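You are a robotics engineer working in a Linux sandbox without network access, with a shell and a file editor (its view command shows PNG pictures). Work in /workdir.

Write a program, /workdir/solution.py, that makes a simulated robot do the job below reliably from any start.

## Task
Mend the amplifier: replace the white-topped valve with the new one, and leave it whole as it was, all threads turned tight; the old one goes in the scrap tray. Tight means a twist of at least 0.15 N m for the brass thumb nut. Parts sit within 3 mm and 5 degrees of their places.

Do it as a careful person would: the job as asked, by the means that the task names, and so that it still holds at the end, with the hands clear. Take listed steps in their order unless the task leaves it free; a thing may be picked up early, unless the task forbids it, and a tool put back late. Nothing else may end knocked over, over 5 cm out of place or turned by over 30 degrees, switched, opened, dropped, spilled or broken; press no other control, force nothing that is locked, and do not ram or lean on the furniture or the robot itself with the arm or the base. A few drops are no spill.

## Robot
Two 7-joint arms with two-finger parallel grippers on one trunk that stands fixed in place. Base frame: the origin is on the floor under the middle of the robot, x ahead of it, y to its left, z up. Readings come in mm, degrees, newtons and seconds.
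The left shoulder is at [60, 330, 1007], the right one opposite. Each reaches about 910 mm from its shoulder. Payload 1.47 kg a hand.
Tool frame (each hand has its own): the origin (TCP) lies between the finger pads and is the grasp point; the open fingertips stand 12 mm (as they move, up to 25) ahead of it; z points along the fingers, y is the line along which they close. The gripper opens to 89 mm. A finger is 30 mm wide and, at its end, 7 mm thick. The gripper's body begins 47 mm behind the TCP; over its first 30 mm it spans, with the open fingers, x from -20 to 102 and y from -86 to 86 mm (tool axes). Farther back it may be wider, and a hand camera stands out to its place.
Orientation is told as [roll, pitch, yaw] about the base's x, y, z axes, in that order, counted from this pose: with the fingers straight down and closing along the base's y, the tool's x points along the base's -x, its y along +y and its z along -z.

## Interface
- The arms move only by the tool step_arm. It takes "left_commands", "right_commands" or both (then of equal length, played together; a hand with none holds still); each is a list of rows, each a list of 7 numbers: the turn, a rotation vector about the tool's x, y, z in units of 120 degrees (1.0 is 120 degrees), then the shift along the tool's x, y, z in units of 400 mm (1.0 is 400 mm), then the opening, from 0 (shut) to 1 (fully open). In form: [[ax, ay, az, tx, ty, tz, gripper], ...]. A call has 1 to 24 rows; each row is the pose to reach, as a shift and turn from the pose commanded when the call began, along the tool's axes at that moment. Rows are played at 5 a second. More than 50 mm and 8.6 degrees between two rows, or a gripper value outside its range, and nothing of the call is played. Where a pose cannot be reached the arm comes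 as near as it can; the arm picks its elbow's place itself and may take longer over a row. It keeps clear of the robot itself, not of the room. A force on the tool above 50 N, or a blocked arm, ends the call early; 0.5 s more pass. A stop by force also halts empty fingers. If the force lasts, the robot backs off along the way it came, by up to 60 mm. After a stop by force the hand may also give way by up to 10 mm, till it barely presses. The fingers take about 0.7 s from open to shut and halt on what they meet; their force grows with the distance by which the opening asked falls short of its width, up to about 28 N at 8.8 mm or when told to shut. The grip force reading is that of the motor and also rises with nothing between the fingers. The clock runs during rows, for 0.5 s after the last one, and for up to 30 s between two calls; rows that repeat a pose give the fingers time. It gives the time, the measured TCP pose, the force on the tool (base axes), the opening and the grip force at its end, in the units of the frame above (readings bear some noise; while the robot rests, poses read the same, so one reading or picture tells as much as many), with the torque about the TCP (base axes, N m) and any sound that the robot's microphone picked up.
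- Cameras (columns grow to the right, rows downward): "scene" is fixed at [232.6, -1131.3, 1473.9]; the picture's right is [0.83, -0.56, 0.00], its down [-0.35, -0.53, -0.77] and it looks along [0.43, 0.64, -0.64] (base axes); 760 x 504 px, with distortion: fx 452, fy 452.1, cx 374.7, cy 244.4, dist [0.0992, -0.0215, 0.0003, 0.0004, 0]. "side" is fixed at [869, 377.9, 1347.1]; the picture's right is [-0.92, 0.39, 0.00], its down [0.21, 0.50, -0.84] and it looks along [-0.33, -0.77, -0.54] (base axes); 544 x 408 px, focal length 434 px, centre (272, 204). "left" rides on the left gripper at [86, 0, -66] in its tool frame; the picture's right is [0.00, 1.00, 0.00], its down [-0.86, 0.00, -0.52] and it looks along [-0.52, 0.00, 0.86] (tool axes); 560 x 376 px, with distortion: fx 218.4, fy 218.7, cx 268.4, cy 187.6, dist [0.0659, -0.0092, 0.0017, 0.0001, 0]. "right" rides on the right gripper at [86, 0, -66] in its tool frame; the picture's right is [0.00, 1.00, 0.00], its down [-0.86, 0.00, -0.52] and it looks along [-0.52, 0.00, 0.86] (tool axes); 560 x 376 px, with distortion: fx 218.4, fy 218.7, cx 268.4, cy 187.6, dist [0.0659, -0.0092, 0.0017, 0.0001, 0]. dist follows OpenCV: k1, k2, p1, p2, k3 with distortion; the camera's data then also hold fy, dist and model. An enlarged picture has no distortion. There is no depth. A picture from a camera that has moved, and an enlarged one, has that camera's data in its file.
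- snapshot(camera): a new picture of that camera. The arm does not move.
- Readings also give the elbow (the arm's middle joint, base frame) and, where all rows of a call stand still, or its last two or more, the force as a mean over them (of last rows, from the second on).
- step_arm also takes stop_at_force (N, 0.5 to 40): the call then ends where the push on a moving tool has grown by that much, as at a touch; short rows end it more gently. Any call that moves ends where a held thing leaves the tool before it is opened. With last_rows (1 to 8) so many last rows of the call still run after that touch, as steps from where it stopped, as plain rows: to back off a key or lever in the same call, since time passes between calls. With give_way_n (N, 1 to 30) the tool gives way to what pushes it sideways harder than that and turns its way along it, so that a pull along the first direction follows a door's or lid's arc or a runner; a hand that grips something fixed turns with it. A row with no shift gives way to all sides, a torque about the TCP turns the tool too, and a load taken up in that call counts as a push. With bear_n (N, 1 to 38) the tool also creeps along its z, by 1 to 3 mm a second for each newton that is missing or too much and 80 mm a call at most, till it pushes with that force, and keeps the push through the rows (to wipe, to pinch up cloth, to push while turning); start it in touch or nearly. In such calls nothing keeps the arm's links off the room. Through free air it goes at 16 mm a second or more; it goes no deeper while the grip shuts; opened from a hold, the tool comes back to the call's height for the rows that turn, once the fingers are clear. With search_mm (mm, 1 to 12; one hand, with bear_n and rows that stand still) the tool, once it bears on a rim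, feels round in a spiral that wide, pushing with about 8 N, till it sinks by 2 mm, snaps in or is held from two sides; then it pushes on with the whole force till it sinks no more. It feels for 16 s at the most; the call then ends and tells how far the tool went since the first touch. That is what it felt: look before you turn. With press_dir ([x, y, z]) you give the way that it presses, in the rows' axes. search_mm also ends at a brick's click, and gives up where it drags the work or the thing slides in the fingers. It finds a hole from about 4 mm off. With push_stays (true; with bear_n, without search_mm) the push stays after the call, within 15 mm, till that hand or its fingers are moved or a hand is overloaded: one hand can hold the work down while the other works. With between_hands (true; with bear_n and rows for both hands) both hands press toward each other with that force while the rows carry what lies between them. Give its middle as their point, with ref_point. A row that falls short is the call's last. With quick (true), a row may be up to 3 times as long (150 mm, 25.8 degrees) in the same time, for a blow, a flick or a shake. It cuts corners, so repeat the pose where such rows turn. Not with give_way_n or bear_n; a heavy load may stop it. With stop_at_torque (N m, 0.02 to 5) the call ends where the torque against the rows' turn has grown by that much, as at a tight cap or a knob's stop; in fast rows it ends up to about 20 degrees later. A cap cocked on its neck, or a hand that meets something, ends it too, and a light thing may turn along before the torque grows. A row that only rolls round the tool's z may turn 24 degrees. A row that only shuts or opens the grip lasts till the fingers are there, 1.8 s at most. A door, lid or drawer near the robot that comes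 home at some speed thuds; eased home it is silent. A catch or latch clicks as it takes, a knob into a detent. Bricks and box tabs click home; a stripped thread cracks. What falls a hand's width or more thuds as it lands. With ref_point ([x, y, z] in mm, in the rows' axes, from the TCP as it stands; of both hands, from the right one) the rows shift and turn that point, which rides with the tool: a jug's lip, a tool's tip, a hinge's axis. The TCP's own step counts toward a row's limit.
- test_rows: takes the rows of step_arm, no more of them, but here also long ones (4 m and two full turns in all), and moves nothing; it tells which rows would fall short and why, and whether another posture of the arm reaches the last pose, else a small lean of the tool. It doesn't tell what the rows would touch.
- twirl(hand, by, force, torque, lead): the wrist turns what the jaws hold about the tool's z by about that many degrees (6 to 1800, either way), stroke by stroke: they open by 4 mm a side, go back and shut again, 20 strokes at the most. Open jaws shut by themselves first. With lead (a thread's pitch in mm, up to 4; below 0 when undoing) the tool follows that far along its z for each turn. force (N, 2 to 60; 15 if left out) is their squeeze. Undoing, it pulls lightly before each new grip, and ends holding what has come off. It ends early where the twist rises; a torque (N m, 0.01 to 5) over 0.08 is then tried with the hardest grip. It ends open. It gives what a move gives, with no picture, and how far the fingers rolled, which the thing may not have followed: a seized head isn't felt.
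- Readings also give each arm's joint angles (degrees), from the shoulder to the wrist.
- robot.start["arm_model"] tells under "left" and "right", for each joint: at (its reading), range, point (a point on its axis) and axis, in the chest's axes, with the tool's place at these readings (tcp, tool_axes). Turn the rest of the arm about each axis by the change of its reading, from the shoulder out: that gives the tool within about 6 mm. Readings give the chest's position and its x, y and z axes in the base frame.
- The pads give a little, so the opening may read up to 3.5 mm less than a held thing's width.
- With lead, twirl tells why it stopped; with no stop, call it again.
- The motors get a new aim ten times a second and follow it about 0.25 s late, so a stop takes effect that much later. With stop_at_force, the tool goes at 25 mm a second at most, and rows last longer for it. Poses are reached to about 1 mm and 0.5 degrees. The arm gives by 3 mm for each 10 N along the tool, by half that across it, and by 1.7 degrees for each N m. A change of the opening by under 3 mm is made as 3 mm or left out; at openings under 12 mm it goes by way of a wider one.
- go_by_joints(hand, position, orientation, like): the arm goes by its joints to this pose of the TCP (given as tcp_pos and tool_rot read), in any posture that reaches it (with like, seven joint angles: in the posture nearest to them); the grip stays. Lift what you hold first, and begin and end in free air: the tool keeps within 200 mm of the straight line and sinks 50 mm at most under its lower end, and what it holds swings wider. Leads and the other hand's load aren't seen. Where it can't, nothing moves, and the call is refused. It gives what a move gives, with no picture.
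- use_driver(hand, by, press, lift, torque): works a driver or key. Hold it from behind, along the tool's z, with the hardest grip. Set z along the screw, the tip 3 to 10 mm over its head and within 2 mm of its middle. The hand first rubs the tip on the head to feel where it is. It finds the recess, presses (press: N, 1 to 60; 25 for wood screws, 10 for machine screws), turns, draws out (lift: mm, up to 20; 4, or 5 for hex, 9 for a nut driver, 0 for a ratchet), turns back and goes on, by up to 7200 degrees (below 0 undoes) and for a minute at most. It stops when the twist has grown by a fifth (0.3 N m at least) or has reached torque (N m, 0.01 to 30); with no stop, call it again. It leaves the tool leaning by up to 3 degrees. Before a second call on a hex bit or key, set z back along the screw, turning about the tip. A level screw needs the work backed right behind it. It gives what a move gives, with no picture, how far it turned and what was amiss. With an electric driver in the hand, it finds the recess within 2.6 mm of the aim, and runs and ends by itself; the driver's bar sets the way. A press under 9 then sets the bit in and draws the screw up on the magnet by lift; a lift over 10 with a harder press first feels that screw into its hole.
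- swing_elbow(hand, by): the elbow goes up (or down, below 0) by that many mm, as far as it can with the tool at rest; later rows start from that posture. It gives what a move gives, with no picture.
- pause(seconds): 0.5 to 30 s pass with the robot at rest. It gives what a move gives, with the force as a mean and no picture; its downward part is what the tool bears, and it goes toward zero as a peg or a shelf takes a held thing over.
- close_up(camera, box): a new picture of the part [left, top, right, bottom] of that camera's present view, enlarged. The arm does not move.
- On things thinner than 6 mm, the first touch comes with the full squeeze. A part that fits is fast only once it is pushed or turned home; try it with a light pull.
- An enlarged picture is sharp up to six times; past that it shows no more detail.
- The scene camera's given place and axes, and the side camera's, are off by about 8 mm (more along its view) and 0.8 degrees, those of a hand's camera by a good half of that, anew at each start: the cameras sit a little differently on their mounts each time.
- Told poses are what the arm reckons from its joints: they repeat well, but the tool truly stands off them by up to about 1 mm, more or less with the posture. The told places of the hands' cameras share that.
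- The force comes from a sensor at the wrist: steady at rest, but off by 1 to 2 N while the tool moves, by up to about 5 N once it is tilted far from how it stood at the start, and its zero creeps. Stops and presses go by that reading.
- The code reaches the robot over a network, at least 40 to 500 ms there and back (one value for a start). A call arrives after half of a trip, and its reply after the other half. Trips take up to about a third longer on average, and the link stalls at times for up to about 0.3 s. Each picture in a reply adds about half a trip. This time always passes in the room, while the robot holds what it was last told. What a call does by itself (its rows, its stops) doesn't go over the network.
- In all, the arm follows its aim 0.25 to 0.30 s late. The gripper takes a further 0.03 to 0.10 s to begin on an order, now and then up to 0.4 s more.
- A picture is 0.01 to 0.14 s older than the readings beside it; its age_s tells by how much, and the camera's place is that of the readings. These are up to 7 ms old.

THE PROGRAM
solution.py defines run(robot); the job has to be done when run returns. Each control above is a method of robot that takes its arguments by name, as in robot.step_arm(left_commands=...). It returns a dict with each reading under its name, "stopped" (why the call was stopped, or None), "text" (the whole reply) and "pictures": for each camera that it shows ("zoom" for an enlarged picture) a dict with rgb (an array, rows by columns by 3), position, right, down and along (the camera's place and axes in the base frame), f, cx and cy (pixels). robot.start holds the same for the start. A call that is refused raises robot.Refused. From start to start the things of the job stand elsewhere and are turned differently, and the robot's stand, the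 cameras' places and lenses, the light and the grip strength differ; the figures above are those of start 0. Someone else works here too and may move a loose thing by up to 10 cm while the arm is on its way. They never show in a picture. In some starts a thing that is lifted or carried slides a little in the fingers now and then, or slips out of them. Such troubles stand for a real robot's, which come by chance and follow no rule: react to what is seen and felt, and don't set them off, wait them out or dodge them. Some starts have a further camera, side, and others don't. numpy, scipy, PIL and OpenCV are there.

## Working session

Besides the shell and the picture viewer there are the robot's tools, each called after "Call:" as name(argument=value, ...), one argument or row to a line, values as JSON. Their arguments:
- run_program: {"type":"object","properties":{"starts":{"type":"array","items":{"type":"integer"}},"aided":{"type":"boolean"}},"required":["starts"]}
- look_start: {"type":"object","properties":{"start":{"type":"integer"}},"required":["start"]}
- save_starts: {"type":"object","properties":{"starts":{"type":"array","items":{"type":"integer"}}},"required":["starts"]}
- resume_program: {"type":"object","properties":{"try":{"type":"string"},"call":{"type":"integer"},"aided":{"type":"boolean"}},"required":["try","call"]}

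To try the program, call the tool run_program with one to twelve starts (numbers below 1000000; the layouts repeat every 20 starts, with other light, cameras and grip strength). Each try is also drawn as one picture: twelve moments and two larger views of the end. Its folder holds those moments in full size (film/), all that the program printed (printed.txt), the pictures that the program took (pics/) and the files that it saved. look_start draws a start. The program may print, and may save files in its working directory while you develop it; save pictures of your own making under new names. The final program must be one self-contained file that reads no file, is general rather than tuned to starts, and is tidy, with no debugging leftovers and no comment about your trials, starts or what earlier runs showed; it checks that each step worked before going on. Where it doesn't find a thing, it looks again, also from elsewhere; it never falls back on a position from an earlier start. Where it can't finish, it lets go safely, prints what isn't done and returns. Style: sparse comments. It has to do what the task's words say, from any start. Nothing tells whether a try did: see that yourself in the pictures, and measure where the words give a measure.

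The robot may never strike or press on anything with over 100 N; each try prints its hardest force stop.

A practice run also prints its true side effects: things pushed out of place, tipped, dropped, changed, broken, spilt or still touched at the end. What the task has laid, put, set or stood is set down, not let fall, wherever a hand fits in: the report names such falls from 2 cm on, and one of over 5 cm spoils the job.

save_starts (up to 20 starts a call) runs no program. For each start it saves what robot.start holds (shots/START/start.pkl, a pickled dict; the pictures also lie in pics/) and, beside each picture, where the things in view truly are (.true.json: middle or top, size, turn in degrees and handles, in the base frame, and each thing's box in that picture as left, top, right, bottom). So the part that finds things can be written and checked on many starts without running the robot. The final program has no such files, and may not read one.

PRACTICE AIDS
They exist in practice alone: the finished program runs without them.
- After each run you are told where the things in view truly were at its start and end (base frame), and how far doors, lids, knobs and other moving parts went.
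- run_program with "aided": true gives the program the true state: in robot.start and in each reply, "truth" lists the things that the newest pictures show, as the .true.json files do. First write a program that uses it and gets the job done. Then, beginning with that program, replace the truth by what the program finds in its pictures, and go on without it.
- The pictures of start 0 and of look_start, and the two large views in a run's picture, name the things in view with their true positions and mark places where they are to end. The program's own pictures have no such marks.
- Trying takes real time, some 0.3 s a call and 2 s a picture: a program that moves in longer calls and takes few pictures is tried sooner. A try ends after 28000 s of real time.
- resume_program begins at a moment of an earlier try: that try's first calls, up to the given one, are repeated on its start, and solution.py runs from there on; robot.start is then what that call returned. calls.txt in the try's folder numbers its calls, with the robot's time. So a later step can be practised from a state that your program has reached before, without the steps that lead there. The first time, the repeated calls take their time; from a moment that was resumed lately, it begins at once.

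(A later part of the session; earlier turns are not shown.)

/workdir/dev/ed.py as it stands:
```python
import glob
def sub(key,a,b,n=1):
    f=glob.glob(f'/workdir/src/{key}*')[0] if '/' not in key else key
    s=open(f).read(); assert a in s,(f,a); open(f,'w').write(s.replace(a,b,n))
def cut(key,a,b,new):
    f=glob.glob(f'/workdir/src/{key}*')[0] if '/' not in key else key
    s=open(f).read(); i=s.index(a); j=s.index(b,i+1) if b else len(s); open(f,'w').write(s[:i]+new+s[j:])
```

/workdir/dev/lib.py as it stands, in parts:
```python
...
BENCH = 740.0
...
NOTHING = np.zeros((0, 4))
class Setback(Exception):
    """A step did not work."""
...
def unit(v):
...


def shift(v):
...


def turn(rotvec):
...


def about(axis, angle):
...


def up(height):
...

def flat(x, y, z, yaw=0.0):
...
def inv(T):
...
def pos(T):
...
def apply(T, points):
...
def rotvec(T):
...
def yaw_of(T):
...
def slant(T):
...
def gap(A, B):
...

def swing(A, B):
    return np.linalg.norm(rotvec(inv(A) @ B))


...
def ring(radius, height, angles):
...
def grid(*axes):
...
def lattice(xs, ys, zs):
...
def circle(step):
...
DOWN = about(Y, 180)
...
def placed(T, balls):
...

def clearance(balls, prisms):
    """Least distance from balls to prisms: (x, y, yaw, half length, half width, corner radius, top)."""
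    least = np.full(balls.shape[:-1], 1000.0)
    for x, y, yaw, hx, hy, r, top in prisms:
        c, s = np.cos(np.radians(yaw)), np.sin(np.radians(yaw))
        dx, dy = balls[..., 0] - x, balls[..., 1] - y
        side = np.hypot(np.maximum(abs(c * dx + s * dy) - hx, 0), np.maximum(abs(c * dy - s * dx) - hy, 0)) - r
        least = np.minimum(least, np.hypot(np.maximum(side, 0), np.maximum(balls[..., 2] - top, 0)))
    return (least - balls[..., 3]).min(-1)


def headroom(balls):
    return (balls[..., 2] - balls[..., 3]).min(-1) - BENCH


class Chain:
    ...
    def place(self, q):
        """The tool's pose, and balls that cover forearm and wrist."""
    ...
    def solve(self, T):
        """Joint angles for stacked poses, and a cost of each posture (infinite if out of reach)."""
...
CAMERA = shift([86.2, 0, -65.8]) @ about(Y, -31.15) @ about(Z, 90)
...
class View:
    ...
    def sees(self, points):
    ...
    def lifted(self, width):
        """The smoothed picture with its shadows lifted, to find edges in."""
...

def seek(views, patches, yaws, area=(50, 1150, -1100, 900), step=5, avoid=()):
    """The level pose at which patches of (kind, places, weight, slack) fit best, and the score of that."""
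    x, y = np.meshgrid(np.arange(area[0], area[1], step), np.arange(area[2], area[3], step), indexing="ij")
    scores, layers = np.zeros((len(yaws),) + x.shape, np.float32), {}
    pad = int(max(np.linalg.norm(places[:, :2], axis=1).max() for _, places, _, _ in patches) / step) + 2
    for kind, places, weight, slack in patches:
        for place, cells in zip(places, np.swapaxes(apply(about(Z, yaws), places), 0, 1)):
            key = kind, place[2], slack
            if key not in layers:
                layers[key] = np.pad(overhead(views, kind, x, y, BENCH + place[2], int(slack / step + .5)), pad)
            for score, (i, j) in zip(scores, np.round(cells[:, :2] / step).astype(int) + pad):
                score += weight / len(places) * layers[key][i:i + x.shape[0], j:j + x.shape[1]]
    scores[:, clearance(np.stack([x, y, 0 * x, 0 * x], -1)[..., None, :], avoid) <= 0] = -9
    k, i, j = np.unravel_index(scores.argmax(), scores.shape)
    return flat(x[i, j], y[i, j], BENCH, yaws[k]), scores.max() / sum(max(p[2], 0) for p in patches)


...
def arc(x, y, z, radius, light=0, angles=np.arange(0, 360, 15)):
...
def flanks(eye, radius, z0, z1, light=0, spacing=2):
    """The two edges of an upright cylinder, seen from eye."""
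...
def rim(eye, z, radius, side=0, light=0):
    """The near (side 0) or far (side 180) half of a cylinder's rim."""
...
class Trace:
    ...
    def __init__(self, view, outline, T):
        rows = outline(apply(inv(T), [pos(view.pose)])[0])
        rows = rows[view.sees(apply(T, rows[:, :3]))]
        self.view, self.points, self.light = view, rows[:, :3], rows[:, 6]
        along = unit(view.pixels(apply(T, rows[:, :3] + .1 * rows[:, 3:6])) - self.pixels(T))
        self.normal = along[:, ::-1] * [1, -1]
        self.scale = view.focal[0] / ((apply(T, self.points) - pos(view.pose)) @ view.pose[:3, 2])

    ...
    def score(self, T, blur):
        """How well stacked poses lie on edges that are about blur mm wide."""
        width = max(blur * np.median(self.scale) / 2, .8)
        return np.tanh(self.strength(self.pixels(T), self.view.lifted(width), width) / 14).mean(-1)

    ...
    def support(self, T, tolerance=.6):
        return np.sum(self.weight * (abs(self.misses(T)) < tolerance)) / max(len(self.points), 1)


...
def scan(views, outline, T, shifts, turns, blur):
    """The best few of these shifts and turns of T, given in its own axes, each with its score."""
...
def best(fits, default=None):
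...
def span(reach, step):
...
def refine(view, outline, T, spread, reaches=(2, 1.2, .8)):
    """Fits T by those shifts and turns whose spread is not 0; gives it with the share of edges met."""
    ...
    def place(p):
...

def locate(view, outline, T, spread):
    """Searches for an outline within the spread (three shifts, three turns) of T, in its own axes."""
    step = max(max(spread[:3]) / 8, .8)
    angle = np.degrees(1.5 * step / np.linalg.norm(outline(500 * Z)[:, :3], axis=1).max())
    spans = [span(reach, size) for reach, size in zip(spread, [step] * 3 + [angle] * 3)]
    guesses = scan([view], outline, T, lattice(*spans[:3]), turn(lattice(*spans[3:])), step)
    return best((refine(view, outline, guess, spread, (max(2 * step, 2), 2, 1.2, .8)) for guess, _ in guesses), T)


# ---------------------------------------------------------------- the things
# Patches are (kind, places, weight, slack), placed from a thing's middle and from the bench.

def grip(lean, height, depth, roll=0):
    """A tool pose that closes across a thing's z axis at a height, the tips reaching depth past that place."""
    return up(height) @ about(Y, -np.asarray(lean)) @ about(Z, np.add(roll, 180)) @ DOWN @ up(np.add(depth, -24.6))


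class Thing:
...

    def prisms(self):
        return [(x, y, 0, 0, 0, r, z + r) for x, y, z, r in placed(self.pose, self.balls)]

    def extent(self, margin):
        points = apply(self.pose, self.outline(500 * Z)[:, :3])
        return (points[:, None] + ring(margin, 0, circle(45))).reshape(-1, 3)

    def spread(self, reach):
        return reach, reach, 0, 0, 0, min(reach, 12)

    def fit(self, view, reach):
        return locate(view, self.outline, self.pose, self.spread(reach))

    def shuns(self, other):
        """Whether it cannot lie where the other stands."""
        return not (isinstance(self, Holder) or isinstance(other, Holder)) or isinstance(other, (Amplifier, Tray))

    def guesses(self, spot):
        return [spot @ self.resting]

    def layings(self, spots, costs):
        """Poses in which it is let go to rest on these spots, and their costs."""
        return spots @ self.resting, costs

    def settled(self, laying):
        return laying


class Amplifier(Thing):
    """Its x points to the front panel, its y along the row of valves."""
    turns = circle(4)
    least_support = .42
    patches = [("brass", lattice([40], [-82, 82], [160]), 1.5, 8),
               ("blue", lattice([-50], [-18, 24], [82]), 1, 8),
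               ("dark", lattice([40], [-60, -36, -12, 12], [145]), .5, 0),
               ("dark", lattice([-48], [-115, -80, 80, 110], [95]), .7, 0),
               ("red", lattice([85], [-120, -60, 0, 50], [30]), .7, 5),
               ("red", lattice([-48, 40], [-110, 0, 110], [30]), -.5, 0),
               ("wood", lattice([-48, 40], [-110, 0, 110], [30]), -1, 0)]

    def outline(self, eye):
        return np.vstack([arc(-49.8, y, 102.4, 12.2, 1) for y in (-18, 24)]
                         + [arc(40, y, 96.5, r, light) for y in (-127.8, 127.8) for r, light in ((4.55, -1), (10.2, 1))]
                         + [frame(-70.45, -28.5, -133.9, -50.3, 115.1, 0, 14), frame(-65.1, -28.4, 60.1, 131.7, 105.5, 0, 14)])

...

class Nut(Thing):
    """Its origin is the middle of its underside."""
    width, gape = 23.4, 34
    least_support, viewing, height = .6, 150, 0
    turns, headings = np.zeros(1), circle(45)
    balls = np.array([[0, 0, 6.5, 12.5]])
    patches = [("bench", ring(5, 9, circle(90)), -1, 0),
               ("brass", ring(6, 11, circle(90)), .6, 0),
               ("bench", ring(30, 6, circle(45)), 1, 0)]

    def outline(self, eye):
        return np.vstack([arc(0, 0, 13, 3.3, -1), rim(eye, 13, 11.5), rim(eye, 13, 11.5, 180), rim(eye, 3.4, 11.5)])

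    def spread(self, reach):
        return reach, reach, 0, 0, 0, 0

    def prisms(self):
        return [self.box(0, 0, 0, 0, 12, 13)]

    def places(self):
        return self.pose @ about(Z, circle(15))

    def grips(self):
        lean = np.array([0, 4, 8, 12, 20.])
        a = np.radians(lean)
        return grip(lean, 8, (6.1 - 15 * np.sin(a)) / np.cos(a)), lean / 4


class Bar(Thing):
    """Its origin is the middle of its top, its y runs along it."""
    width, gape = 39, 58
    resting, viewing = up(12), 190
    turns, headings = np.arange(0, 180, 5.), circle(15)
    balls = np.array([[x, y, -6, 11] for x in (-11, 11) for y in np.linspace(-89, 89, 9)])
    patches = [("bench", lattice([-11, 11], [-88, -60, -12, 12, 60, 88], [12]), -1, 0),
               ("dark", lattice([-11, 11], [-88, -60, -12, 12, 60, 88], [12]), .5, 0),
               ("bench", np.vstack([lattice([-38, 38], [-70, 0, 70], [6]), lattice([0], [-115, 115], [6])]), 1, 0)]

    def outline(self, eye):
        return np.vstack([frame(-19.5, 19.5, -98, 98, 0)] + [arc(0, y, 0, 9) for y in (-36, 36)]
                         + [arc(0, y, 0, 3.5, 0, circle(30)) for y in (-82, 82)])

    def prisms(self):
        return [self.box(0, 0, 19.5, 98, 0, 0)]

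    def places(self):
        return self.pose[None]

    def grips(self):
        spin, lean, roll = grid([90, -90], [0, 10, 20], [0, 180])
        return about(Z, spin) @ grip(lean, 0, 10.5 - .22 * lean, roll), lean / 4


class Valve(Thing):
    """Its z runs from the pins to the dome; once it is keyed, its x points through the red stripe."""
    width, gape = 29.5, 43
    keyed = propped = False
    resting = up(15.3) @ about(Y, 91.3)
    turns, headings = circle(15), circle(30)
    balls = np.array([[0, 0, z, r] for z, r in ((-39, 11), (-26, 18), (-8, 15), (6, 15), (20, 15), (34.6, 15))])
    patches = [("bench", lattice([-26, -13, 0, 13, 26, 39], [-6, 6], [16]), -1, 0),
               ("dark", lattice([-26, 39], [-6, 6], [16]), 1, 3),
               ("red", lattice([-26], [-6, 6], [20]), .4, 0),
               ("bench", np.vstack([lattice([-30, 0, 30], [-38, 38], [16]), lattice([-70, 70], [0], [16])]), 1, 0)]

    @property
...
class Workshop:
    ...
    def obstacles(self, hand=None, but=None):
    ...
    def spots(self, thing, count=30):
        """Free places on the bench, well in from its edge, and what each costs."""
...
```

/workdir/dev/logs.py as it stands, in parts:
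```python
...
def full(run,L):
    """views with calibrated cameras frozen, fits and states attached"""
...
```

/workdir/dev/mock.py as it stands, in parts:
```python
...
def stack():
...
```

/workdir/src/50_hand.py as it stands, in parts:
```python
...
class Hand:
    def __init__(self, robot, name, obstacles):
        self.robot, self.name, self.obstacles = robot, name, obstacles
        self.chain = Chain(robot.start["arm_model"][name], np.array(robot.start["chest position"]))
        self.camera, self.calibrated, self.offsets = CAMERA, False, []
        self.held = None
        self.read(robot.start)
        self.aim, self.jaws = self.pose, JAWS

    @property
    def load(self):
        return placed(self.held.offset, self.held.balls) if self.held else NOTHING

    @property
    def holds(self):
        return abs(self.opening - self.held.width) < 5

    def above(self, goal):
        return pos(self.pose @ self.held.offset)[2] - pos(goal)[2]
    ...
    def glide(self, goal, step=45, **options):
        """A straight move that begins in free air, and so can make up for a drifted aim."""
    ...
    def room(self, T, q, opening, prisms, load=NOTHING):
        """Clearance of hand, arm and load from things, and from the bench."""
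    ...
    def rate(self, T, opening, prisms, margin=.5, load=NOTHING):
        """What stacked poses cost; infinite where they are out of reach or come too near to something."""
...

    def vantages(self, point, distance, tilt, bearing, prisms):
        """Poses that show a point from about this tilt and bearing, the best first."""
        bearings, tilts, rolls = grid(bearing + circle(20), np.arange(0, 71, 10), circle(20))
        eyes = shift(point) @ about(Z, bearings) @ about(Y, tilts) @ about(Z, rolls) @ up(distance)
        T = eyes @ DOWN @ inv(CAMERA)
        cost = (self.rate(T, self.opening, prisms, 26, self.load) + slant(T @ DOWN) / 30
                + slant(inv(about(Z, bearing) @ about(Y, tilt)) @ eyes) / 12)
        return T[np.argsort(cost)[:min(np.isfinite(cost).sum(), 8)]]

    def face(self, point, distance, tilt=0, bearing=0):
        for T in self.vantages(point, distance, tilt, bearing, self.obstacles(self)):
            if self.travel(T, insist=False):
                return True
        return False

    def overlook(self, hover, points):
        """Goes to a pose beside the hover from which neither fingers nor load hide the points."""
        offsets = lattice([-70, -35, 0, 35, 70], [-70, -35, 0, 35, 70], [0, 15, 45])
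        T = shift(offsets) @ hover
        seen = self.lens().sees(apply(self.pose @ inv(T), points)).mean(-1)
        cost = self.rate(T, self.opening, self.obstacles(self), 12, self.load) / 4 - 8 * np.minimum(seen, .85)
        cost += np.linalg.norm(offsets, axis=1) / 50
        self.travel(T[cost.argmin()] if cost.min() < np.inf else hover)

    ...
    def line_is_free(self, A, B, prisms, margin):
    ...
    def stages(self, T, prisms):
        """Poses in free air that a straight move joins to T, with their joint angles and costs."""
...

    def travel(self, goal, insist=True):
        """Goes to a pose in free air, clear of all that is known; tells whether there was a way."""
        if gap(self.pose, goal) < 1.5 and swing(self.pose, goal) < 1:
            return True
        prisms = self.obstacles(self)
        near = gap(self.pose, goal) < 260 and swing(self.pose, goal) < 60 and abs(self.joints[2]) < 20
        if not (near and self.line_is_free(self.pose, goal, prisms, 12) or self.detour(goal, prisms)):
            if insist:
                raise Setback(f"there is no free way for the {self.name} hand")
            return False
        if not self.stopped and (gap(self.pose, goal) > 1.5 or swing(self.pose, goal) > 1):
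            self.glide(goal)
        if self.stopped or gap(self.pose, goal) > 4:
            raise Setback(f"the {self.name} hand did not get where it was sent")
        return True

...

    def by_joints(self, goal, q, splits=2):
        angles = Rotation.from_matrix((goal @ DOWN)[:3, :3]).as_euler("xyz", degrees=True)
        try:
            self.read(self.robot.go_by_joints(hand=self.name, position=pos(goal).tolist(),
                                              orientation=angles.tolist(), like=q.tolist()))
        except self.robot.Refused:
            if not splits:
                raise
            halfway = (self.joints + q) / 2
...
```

View /workdir/dev/a.png

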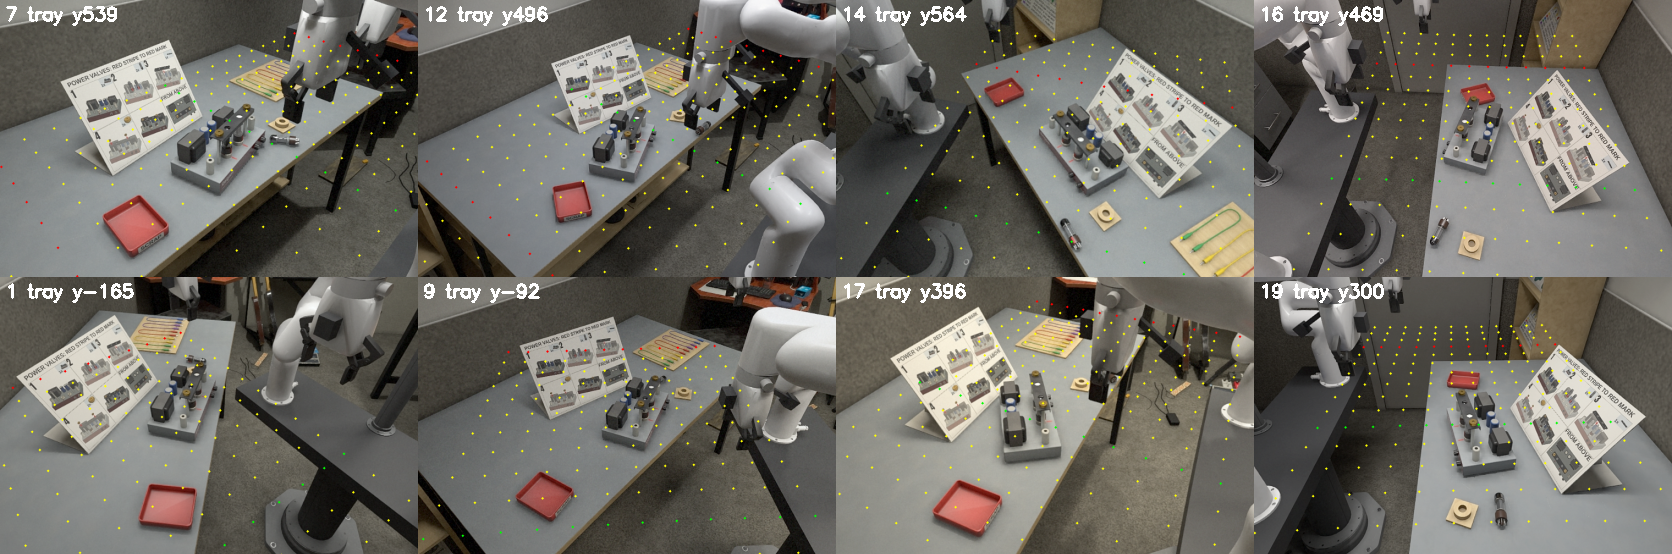

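```bash
cd /workdir && cp -r src /tmp/src_before_recovery && python - <<'E'
import sys; sys.path.insert(0,'dev')
from ed import *
# ---- geometry / arm
sub('10','''def swing(A, B):
    return np.linalg.norm(rotvec(inv(A) @ B))
''','''def swing(A, B):
    return np.degrees(np.arccos(np.clip((np.sum(A[..., :3, :3] * B[..., :3, :3], (-1, -2)) - 1) / 2, -1, 1)))
''')
cut('20','def clearance(balls, prisms):','def headroom','''def beside(x, y, prism):
    """Level distance from a prism: (x, y, yaw, half length, half width, corner radius, top)."""
    px, py, yaw, hx, hy, r, _ = prism
    c, s, dx, dy = np.cos(np.radians(yaw)), np.sin(np.radians(yaw)), x - px, y - py
    return np.hypot(np.maximum(abs(c * dx + s * dy) - hx, 0), np.maximum(abs(c * dy - s * dx) - hy, 0)) - r


def clearance(balls, prisms):
    x, y, z, radius = np.moveaxis(balls, -1, 0)
    least = np.full(x.shape, 1000.0)
    for prism in prisms:
        least = np.minimum(least, np.hypot(np.maximum(beside(x, y, prism), 0), np.maximum(z - prism[6], 0)))
    return (least - radius).min(-1)


def ground(x, y, prisms):
    return np.max([np.full(np.shape(x), BENCH)] + [(beside(x, y, prism) <= 0) * prism[6] for prism in prisms], 0)


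''')
# ---- view
sub('30','''step=5, avoid=()):
    """The level pose at which patches of (kind, places, weight, slack) fit best, and the score of that."""''','''step=5, avoid=(), props=()):
    """The level pose, on the bench or on props, at which the patches fit best, and the score of that."""''')
sub('30','''    scores, layers = np.zeros((len(yaws),) + x.shape, np.float32), {}''','''    z, scores, layers = ground(x, y, props), np.zeros((len(yaws),) + x.shape, np.float32), {}''')
sub('30','x, y, BENCH + place[2], int','x, y, z + place[2], int')
sub('30','''scores[:, clearance(np.stack([x, y, 0 * x, 0 * x], -1)[..., None, :], avoid) <= 0] = -9''','''scores[:, ground(x, y, avoid) > BENCH] = -9''')
sub('30','flat(x[i, j], y[i, j], BENCH, yaws[k])','flat(x[i, j], y[i, j], z[i, j], yaws[k])')
# ---- edges
sub('32','''        rows = rows[view.sees(apply(T, rows[:, :3]))]
''','''        seen = view.sees(apply(T, rows[:, :3]))
        rows, self.count = rows[seen], max(seen.sum(), .4 * len(seen))
''')
sub('32','''self.view.lifted(width), width) / 14).mean(-1)''','''self.view.lifted(width), width) / 14).sum(-1) / self.count''')
sub('32','''/ max(len(self.points), 1)''','''/ self.count''')
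cut('32','def locate(',None,'''def locate(view, outline, T, spread):
    """Searches for an outline within the spread (three shifts, three turns) of T, in its own axes."""
    size = np.linalg.norm(outline(500 * Z)[:, :3], axis=1).max()
    for step in max(max(spread[:3]) / 8, .8) * 1.2 ** np.arange(12):
        spans = [span(*pair) for pair in zip(spread, [step] * 3 + [np.degrees(1.5 * step / size)] * 3)]
        if np.prod([len(values) for values in spans]) < 12000:
            break
    guesses = scan([view], outline, T, lattice(*spans[:3]), turn(lattice(*spans[3:])), step)
    return best((refine(view, outline, guess, spread, (max(2 * step, 2), 2, 1.2, .8)) for guess, _ in guesses), T)

''')
# ---- things
cut('40','def grip(','class Amplifier','''def grip(lean, height, depth, roll=0, aside=0):
    """A tool pose that closes across a thing's z axis at a height, the tips reaching depth past that place."""
    return (up(height) @ about(Y, -np.asarray(lean)) @ about(Z, np.add(roll, 180)) @ DOWN
            @ flat(aside, 0, np.add(depth, -24.6)))


class Thing:
    """Its pose is kept relative to a parent: another thing, a hand, or None for the room."""
    resting, balls, patches = np.eye(4), NOTHING, ()
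    least_support, viewing, obliquity = .6, 170, 0

    def __init__(self, name):
        self.name, self.parent, self.offset = name, None, None
        self.sure = self.propped = False
        self.home = self.perch = None

    @property
    def pose(self):
        return self.offset if self.parent is None else self.parent.pose @ self.offset

    @property
    def in_hand(self):
        return isinstance(self.parent, Hand)

    @property
    def stored(self):
        rest = up(BENCH) @ self.resting
        return self.parent is None and abs(pos(self.pose - rest)[2]) < 2 and abs(slant(self.pose) - slant(rest)) < 4

    def put(self, pose, parent=None):
        self.parent, self.offset = parent, pose if parent is None else inv(parent.pose) @ pose

    def mount(self, parent, home):
        self.parent, self.offset, self.home, self.sure = parent, home, home.copy(), True

    def lose(self, spot):
        self.put(spot @ self.resting)
        self.sure = self.propped = False

    def box(self, x, y, half_x, half_y, radius, top):
        x, y, top = apply(self.pose, [[x, y, top]])[0]
        return x, y, yaw_of(self.pose), half_x, half_y, radius, top

    def prisms(self):
        return [(x, y, 0, 0, 0, r, z + r) for x, y, z, r in placed(self.pose, self.balls)]

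    def extent(self, margin):
        points = apply(self.pose, self.outline(500 * Z)[:, :3])
        return (points[:, None] + ring(margin, 0, circle(45))).reshape(-1, 3)

    def spread(self, pose, reach):
        return reach, reach, 0, 0, 0, min(reach, 12)

    def variants(self):
        """The ways in which it may lie at about its place."""
        return [self.pose]

    def fit(self, view, reach):
        poses = self.variants() if reach > 10 else [self.pose]
        return best(locate(view, self.outline, pose, self.spread(pose, reach)) for pose in poses)

    def seated(self, perch):
        """Poses and spreads in which it may sit in a perch."""
        return [(perch, self.spread(perch, 4))]

    def toppled(self, perch):
        """Poses and spreads in which it may have fallen about a perch."""
        return []

    def shuns(self, other):
        """Whether it cannot lie where the other stands."""
        return not (isinstance(self, Holder) or isinstance(other, Holder)) or isinstance(other, (Amplifier, Tray))

    def places(self):
        """Its pose, and those that are the same by symmetry."""
        return self.pose[None]

    def layings(self, spots, costs):
        """Poses in which it is let go to rest on these spots, and their costs."""
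        return spots @ self.resting, costs

    def settled(self, laying):
        return laying


''')
sub('40','''    least_support = .42
''','''    least_support, viewing = .42, 290
    balls = np.array([[-49, y, 80, 38] for y in (-115, -75, 80, 112)], float)
''')
sub('40','''    def spread(self, reach):
        return reach, reach, 0, 0, 0, reach / 2''','''    def spread(self, pose, reach):
        return reach, reach, 0, 0, 0, reach / 2''')
sub('40','''    def spread(self, reach):
        return 4, 4, 0, 0, 0, 0''','''    def spread(self, pose, reach):
        return 4, 4, 0, 0, 0, 0''')
cut('40','class Nut(Thing):','class Bar','''class Nut(Thing):
    """Its origin is the middle of its underside."""
    width, gape = 23.4, 34
    viewing, obliquity, height = 160, 30, 0
    turns, headings = np.zeros(1), circle(45)
    balls = np.array([[0, 0, 6.5, 12.5]])
    patches = [("bench", ring(5, 8, circle(90)), -1, 0),
               ("brass", ring(5, 8, circle(90)), 1.5, 0),
               ("brass", ring(24, 8, circle(45)), -1.5, 0),
               ("bench", ring(30, 6, circle(45)), .8, 0)]

    @staticmethod
    def on_side(pose):
        return 45 < slant(pose) < 135

    def outline(self, eye):
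        rise = unit(eye)[2]
        rows = [rim(eye, 13, 11.5), rim(eye, 3.4, 11.5)]
        if rise > .15:
            rows += [arc(0, 0, 13, 3.3, -1), rim(eye, 13, 11.5, 180)]
        if rise < .15:
            rows += [rim(eye, 0, 7)]
        if rise < -.15:
            rows += [arc(0, 0, 0, 3.3, -1), rim(eye, 0, 7, 180)]
        if rise < -.6:
            rows += [rim(eye, 3.4, 11.5, 180)]
        if abs(rise) < .6:
            rows += [flanks(eye, 11.5, 3.4, 13, 0, 1)]
        return np.vstack(rows)

    def spread(self, pose, reach):
        return (0, reach, reach, 20, 0, 0) if self.on_side(pose) else (reach, reach, 0, 0, 0, 0)

    def variants(self):
        middle = shift(apply(self.pose, [[0, 0, 6.5]])[0] - 5 * self.on_side(self.pose) * Z)
        return [middle @ T @ up(-6.5) for T in (np.eye(4), DOWN, *flat(0, 0, 5, circle(36)) @ about(Y, 90))]

    def shuns(self, other):
        return isinstance(other, (Nut, Leaflet))

    def places(self):
        return self.pose @ about(Z, [0] if self.in_hand or self.on_side(self.pose) else circle(15))

    def grips(self, pose, aside=(0, 9, -9)):
        """Upright it is taken from above; otherwise by a corner of the pads, leaning so that it can be turned over."""
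        if slant(pose) < 45:
            lean, aside = grid([0, 4, 8, 12, 20], aside)
            a = np.radians(lean)
            return grip(lean, 8, (6.1 - (15 + abs(aside)) * np.sin(a)) / np.cos(a), 0, aside), lean / 4 + abs(aside) / 2
        leans, height, inset = ([45, 55, 65], 8.2, 7) if self.on_side(pose) else ([120, 127, 135], 5.5, 4.3)
        lean, roll, side = grid(leans, [0, 180], [-1, 1])
        return grip(lean, height, inset, roll, side * (15 - inset)), 0 * lean

    def layings(self, spots, costs):
        tilt, height, extra = np.array([[0, 0, 0], [20, 11, 4], [35, 9, 4.5], [35, 13, 5], [52, 12, 7], [52, 19, 9],
                                        [90, 22, 14]]).T
        return (spots[:, None] @ up(height) @ about(Y, tilt)).reshape(-1, 4, 4), np.add.outer(costs, extra).ravel()

    def settled(self, laying):
        return flat(*pos(laying)[:2], BENCH)


''')
cut('40','''    def prisms(self):
        return [self.box(0, 0, 19.5, 98, 0, 0)]''','class Valve','''    def spread(self, pose, reach):
        return (reach, reach, 4, 3, 6, 5) if self.propped else super().spread(pose, reach)

    def seated(self, perch):
        return [(perch, (3, 3, 0, 0, 0, 2))]

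    def toppled(self, perch):
        return [(perch @ flat(x, 0, 8, yaw), (15, 25, 10, 10, 30, 8)) for x, yaw in zip(*grid([-15, 15], span(30, 15)))]

    def prisms(self):
        return super().prisms() if self.propped else [self.box(0, 0, 19.5, 98, 0, 0)]

    def grips(self, pose):
        spin, lean, roll = grid([90, -90], [0, 10, 20], [0, 180])
        return about(Z, spin) @ grip(lean, 0, 10.5 - .22 * lean, roll), lean / 4


''')
sub('40','''    keyed = propped = False
''','''    keyed = snapped = False
''')
cut('40','''    @property
    def upright(self):''','    def outline(self, eye):\n        rows = np.vstack([flanks','''    def lose(self, spot):
        super().lose(spot)
        self.keyed = self.snapped = False

''')
cut('40','''    def spread(self, reach):
        if self.upright:''','    def layings(self, spots, costs):\n        tilts','''    def extent(self, margin):
        return (apply(self.pose, [[0, 0, -34], [0, 0, 34]])[:, None] + (12 + margin) * np.r_[np.eye(3), -np.eye(3)]).reshape(-1, 3)

    def spread(self, pose, reach):
        if self.propped:
            return 5, reach, reach, 1.5 * reach, 5, 0
        return (reach, reach, 0, 1, 1, 0) if slant(pose) < 45 else (0, reach, reach, 1.5 * reach, 0, 0)

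    def variants(self):
        return [self.pose, shift(pos(self.pose)) @ about(Z, 180) @ shift(-pos(self.pose)) @ self.pose]

    def seated(self, perch):
        return [(perch, (4, 4, 12, 5, 5, 0))] if slant(perch) < 45 else [(perch, (0, 35, 25, 35, 0, 0))]

    def toppled(self, perch):
        heading, tilt = grid(circle(40), [25, 50, 75])
        poses = perch @ flat(0, 0, -38, heading) @ about(Y, tilt) @ up(42)
        return [(pose, (12, 16, 16, 18, 13, 0)) for pose in poses] if slant(perch) < 45 else []

    def places(self):
        free = not self.keyed and (self.propped or self.in_hand or slant(self.pose) < 45)
        return self.pose @ about(Z, circle(15) if free else [0])

    def grips(self, pose):
        if self.keyed:
            spin, lean = grid(circle(6), [0, 8, 16, 24, 32, 42])
            return about(Z, spin) @ grip(lean, 24, 16 - lean / 6), lean / 6 + (abs(spin) > 56)
        if slant(pose) < 45:
            lean, height = grid([0, 10, 20, 30, -10, -20, -30], [24, 32])
            return grip(lean, height, 16 - abs(lean) / 6), abs(lean) / 15 + (height - 24) / 2
        lean, height, roll, below = grid([35, 45, 55, 65, 78, 90, 110, 130], [-27, 4, 16, 26], [0, 180], [12, 7])
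        a = np.radians(lean)
        return (grip(lean, height, (below - 15 * abs(np.cos(a))) / np.sin(a), roll),
                abs(height - 4) / 20 + 20 / lean + (12 - below))

''')
# ---- hand
cut('50','    def vantages(','    def overlook(','''    def vantages(self, point, distance, tilt, bearing, prisms):
        """Poses that show a point from about this distance, tilt and bearing, the best first."""
        bearings, tilts, rolls, extra = grid(bearing + circle(20), np.arange(0, 71, 10), circle(20), [0, 25, 70])
        eyes = shift(point) @ about(Z, bearings) @ about(Y, tilts) @ about(Z, rolls) @ up(distance + extra)
        T = eyes @ DOWN @ inv(CAMERA)
        sight = placed(eyes, np.c_[lattice([0], [0], np.arange(15., 150, 15) - distance), np.zeros(9)])
        screens = [prism for prism in prisms if beside(*point[:2], prism) > 8]
        cost = (slant(T @ DOWN) / 30 + slant(inv(about(Z, bearing) @ about(Y, tilt)) @ eyes) / 12 + extra / 20
                + 4 * (clearance(sight - up(extra)[:, None, :, 3] * 0, screens) < 4))
        likely = np.argsort(cost)[:3000]
        cost = cost[likely] + self.rate(T[likely], self.opening, prisms, 26, self.load)
        return T[likely][np.argsort(cost)[:min(np.isfinite(cost).sum(), 8)]]

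    def face(self, point, distance, tilt=0, bearing=0):
        poses = self.vantages(point, distance, tilt, bearing, self.obstacles(self))
        return any(self.travel(T, insist=False) for T in poses)

''')
sub('50','''        eyes = shift(point) @ about(Z, bearings) @ about(Y, tilts) @ about(Z, rolls) @ up(distance + extra)
        T = eyes @ DOWN @ inv(CAMERA)
        sight = placed(eyes, np.c_[lattice([0], [0], np.arange(15., 150, 15) - distance), np.zeros(9)])
''','''        rays = shift(point) @ about(Z, bearings) @ about(Y, tilts) @ about(Z, rolls)
        T = rays @ up(distance + extra) @ DOWN @ inv(CAMERA)
        sight = placed(rays, np.array([[0, 0, z, 4] for z in range(15, 150, 15)]))
''')
sub('50','''@ eyes) / 12 + extra / 20
                + 4 * (clearance(sight - up(extra)[:, None, :, 3] * 0, screens) < 4))''','''@ rays) / 12 + extra / 20
                + 4 * (clearance(sight, screens) < 0))''')
cut('50','    def travel(','    def by_joints(','''    def hubs(self):
        """Roomy poses in front of the robot, as stages."""
        inward, radius = grid(-np.sign(self.chain.shoulder[1]) * np.array([-15, 10, 35, 60]), [290, 420])
        T = shift(self.chain.shoulder) @ about(Z, inward) @ flat(radius, 0, 170, 180) @ DOWN
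        return [hub for hub in zip(T, *self.chain.solve(T)) if hub[2] < np.inf]

    def travel(self, goal, insist=True):
        """Goes to a pose in free air, clear of all that is known; tells whether there was a way."""
        if gap(self.pose, goal) < 1.5 and swing(self.pose, goal) < 1:
            return True
        prisms = self.obstacles(self)
        if not (self.arch(goal, prisms) or self.detour(goal, prisms)):
            if insist:
                raise Setback(f"there is no free way for the {self.name} hand")
            return False
        if not self.stopped and (gap(self.pose, goal) > 1.5 or swing(self.pose, goal) > 1):
            self.glide(goal)
        if self.stopped or gap(self.pose, goal) > 4:
            raise Setback(f"the {self.name} hand did not get where it was sent")
        return True

    def arch(self, goal, prisms):
        """Goes straight, or else up, across and down, if the goal is near enough for that."""
        start = self.pose
        if gap(start, goal) > (480 if self.held else 260) or swing(start, goal) > 60 or abs(self.joints[2]) > 20:
            return False
        tops = max(pos(start)[2], pos(goal)[2]) + np.array([0, 20, 45, 80])
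        for way in [[]] + [[up(top - pos(T)[2]) @ T for T in (start, goal)] for top in tops]:
            legs = [(A, B) for A, B in zip([start] + way, way + [goal]) if gap(A, B) + swing(A, B) > 1]
            if all(self.line_is_free(A, B, prisms, 12) for A, B in legs):
                for _, B in legs:
                    if not self.glide(B):
                        break
                return True
        return False

    def link(self, starts, ends, prisms):
        """The cheapest pair of stages between which the joints can move freely."""
        for start, end in sorted(itertools.product(starts, ends), key=lambda pair: pair[0][2] + pair[1][2]):
            path = np.linspace(start[1], end[1], 25)
            if np.min(self.room(self.chain.place(path)[0], path, self.opening, prisms, self.load)) > 25:
                return start, end
        return None

    def detour(self, goal, prisms):
        """Goes by the joints from a free pose near here to one near the goal, checked from the true posture."""
        ends = self.stages(goal, prisms)
        for _ in range(6):
            q, cost = self.chain.solve(self.pose[None])
            drift = self.joints - q[0] if cost[0] < np.inf else 0
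            starts = [(T, self.joints if gap(T, self.pose) < 1 else q + drift, cost)
                      for T, q, cost in self.stages(self.pose, prisms)] or [(self.pose, self.joints, 0)]
            direct = self.link(starts, ends, prisms)
            pair = direct or self.link(starts, [hub for hub in self.hubs() if self.link([hub], ends, prisms)], prisms)
            if not pair:
                return False
            if gap(pair[0][0], self.pose) > 1:
                self.glide(pair[0][0])
            else:
                self.by_joints(*pair[1][:2])
                if direct:
                    return True
            if self.stopped:
                return True
        return False

''')
E
grep -n "line_is_free" -A8 src/50_hand.py | head -14
```

```text
149:    def line_is_free(self, A, B, prisms, margin):
150-        T = between(A, B, np.linspace(0, 1, 9))
151-        q, cost = self.chain.solve(T)
152-        if not np.isfinite(cost[1:]).all() or abs(np.diff(q[1:], axis=0)).max() > 25:
153-            return False
154-        room = np.minimum(*self.room(T, q, self.opening, prisms, self.load))
155-        return room[1:].min() >= min(margin, room[0] - .5, room[-1] - .5)
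156-
157-    def stages(self, T, prisms):
--
167:            free = (i for i in np.argsort(cost) if cost[i] < np.inf and self.line_is_free(T, S[i], prisms, 6))
168-            found += [(S[i], q[i], cost[i]) for i in itertools.islice(free, 3)]
169-        return found
170-
```

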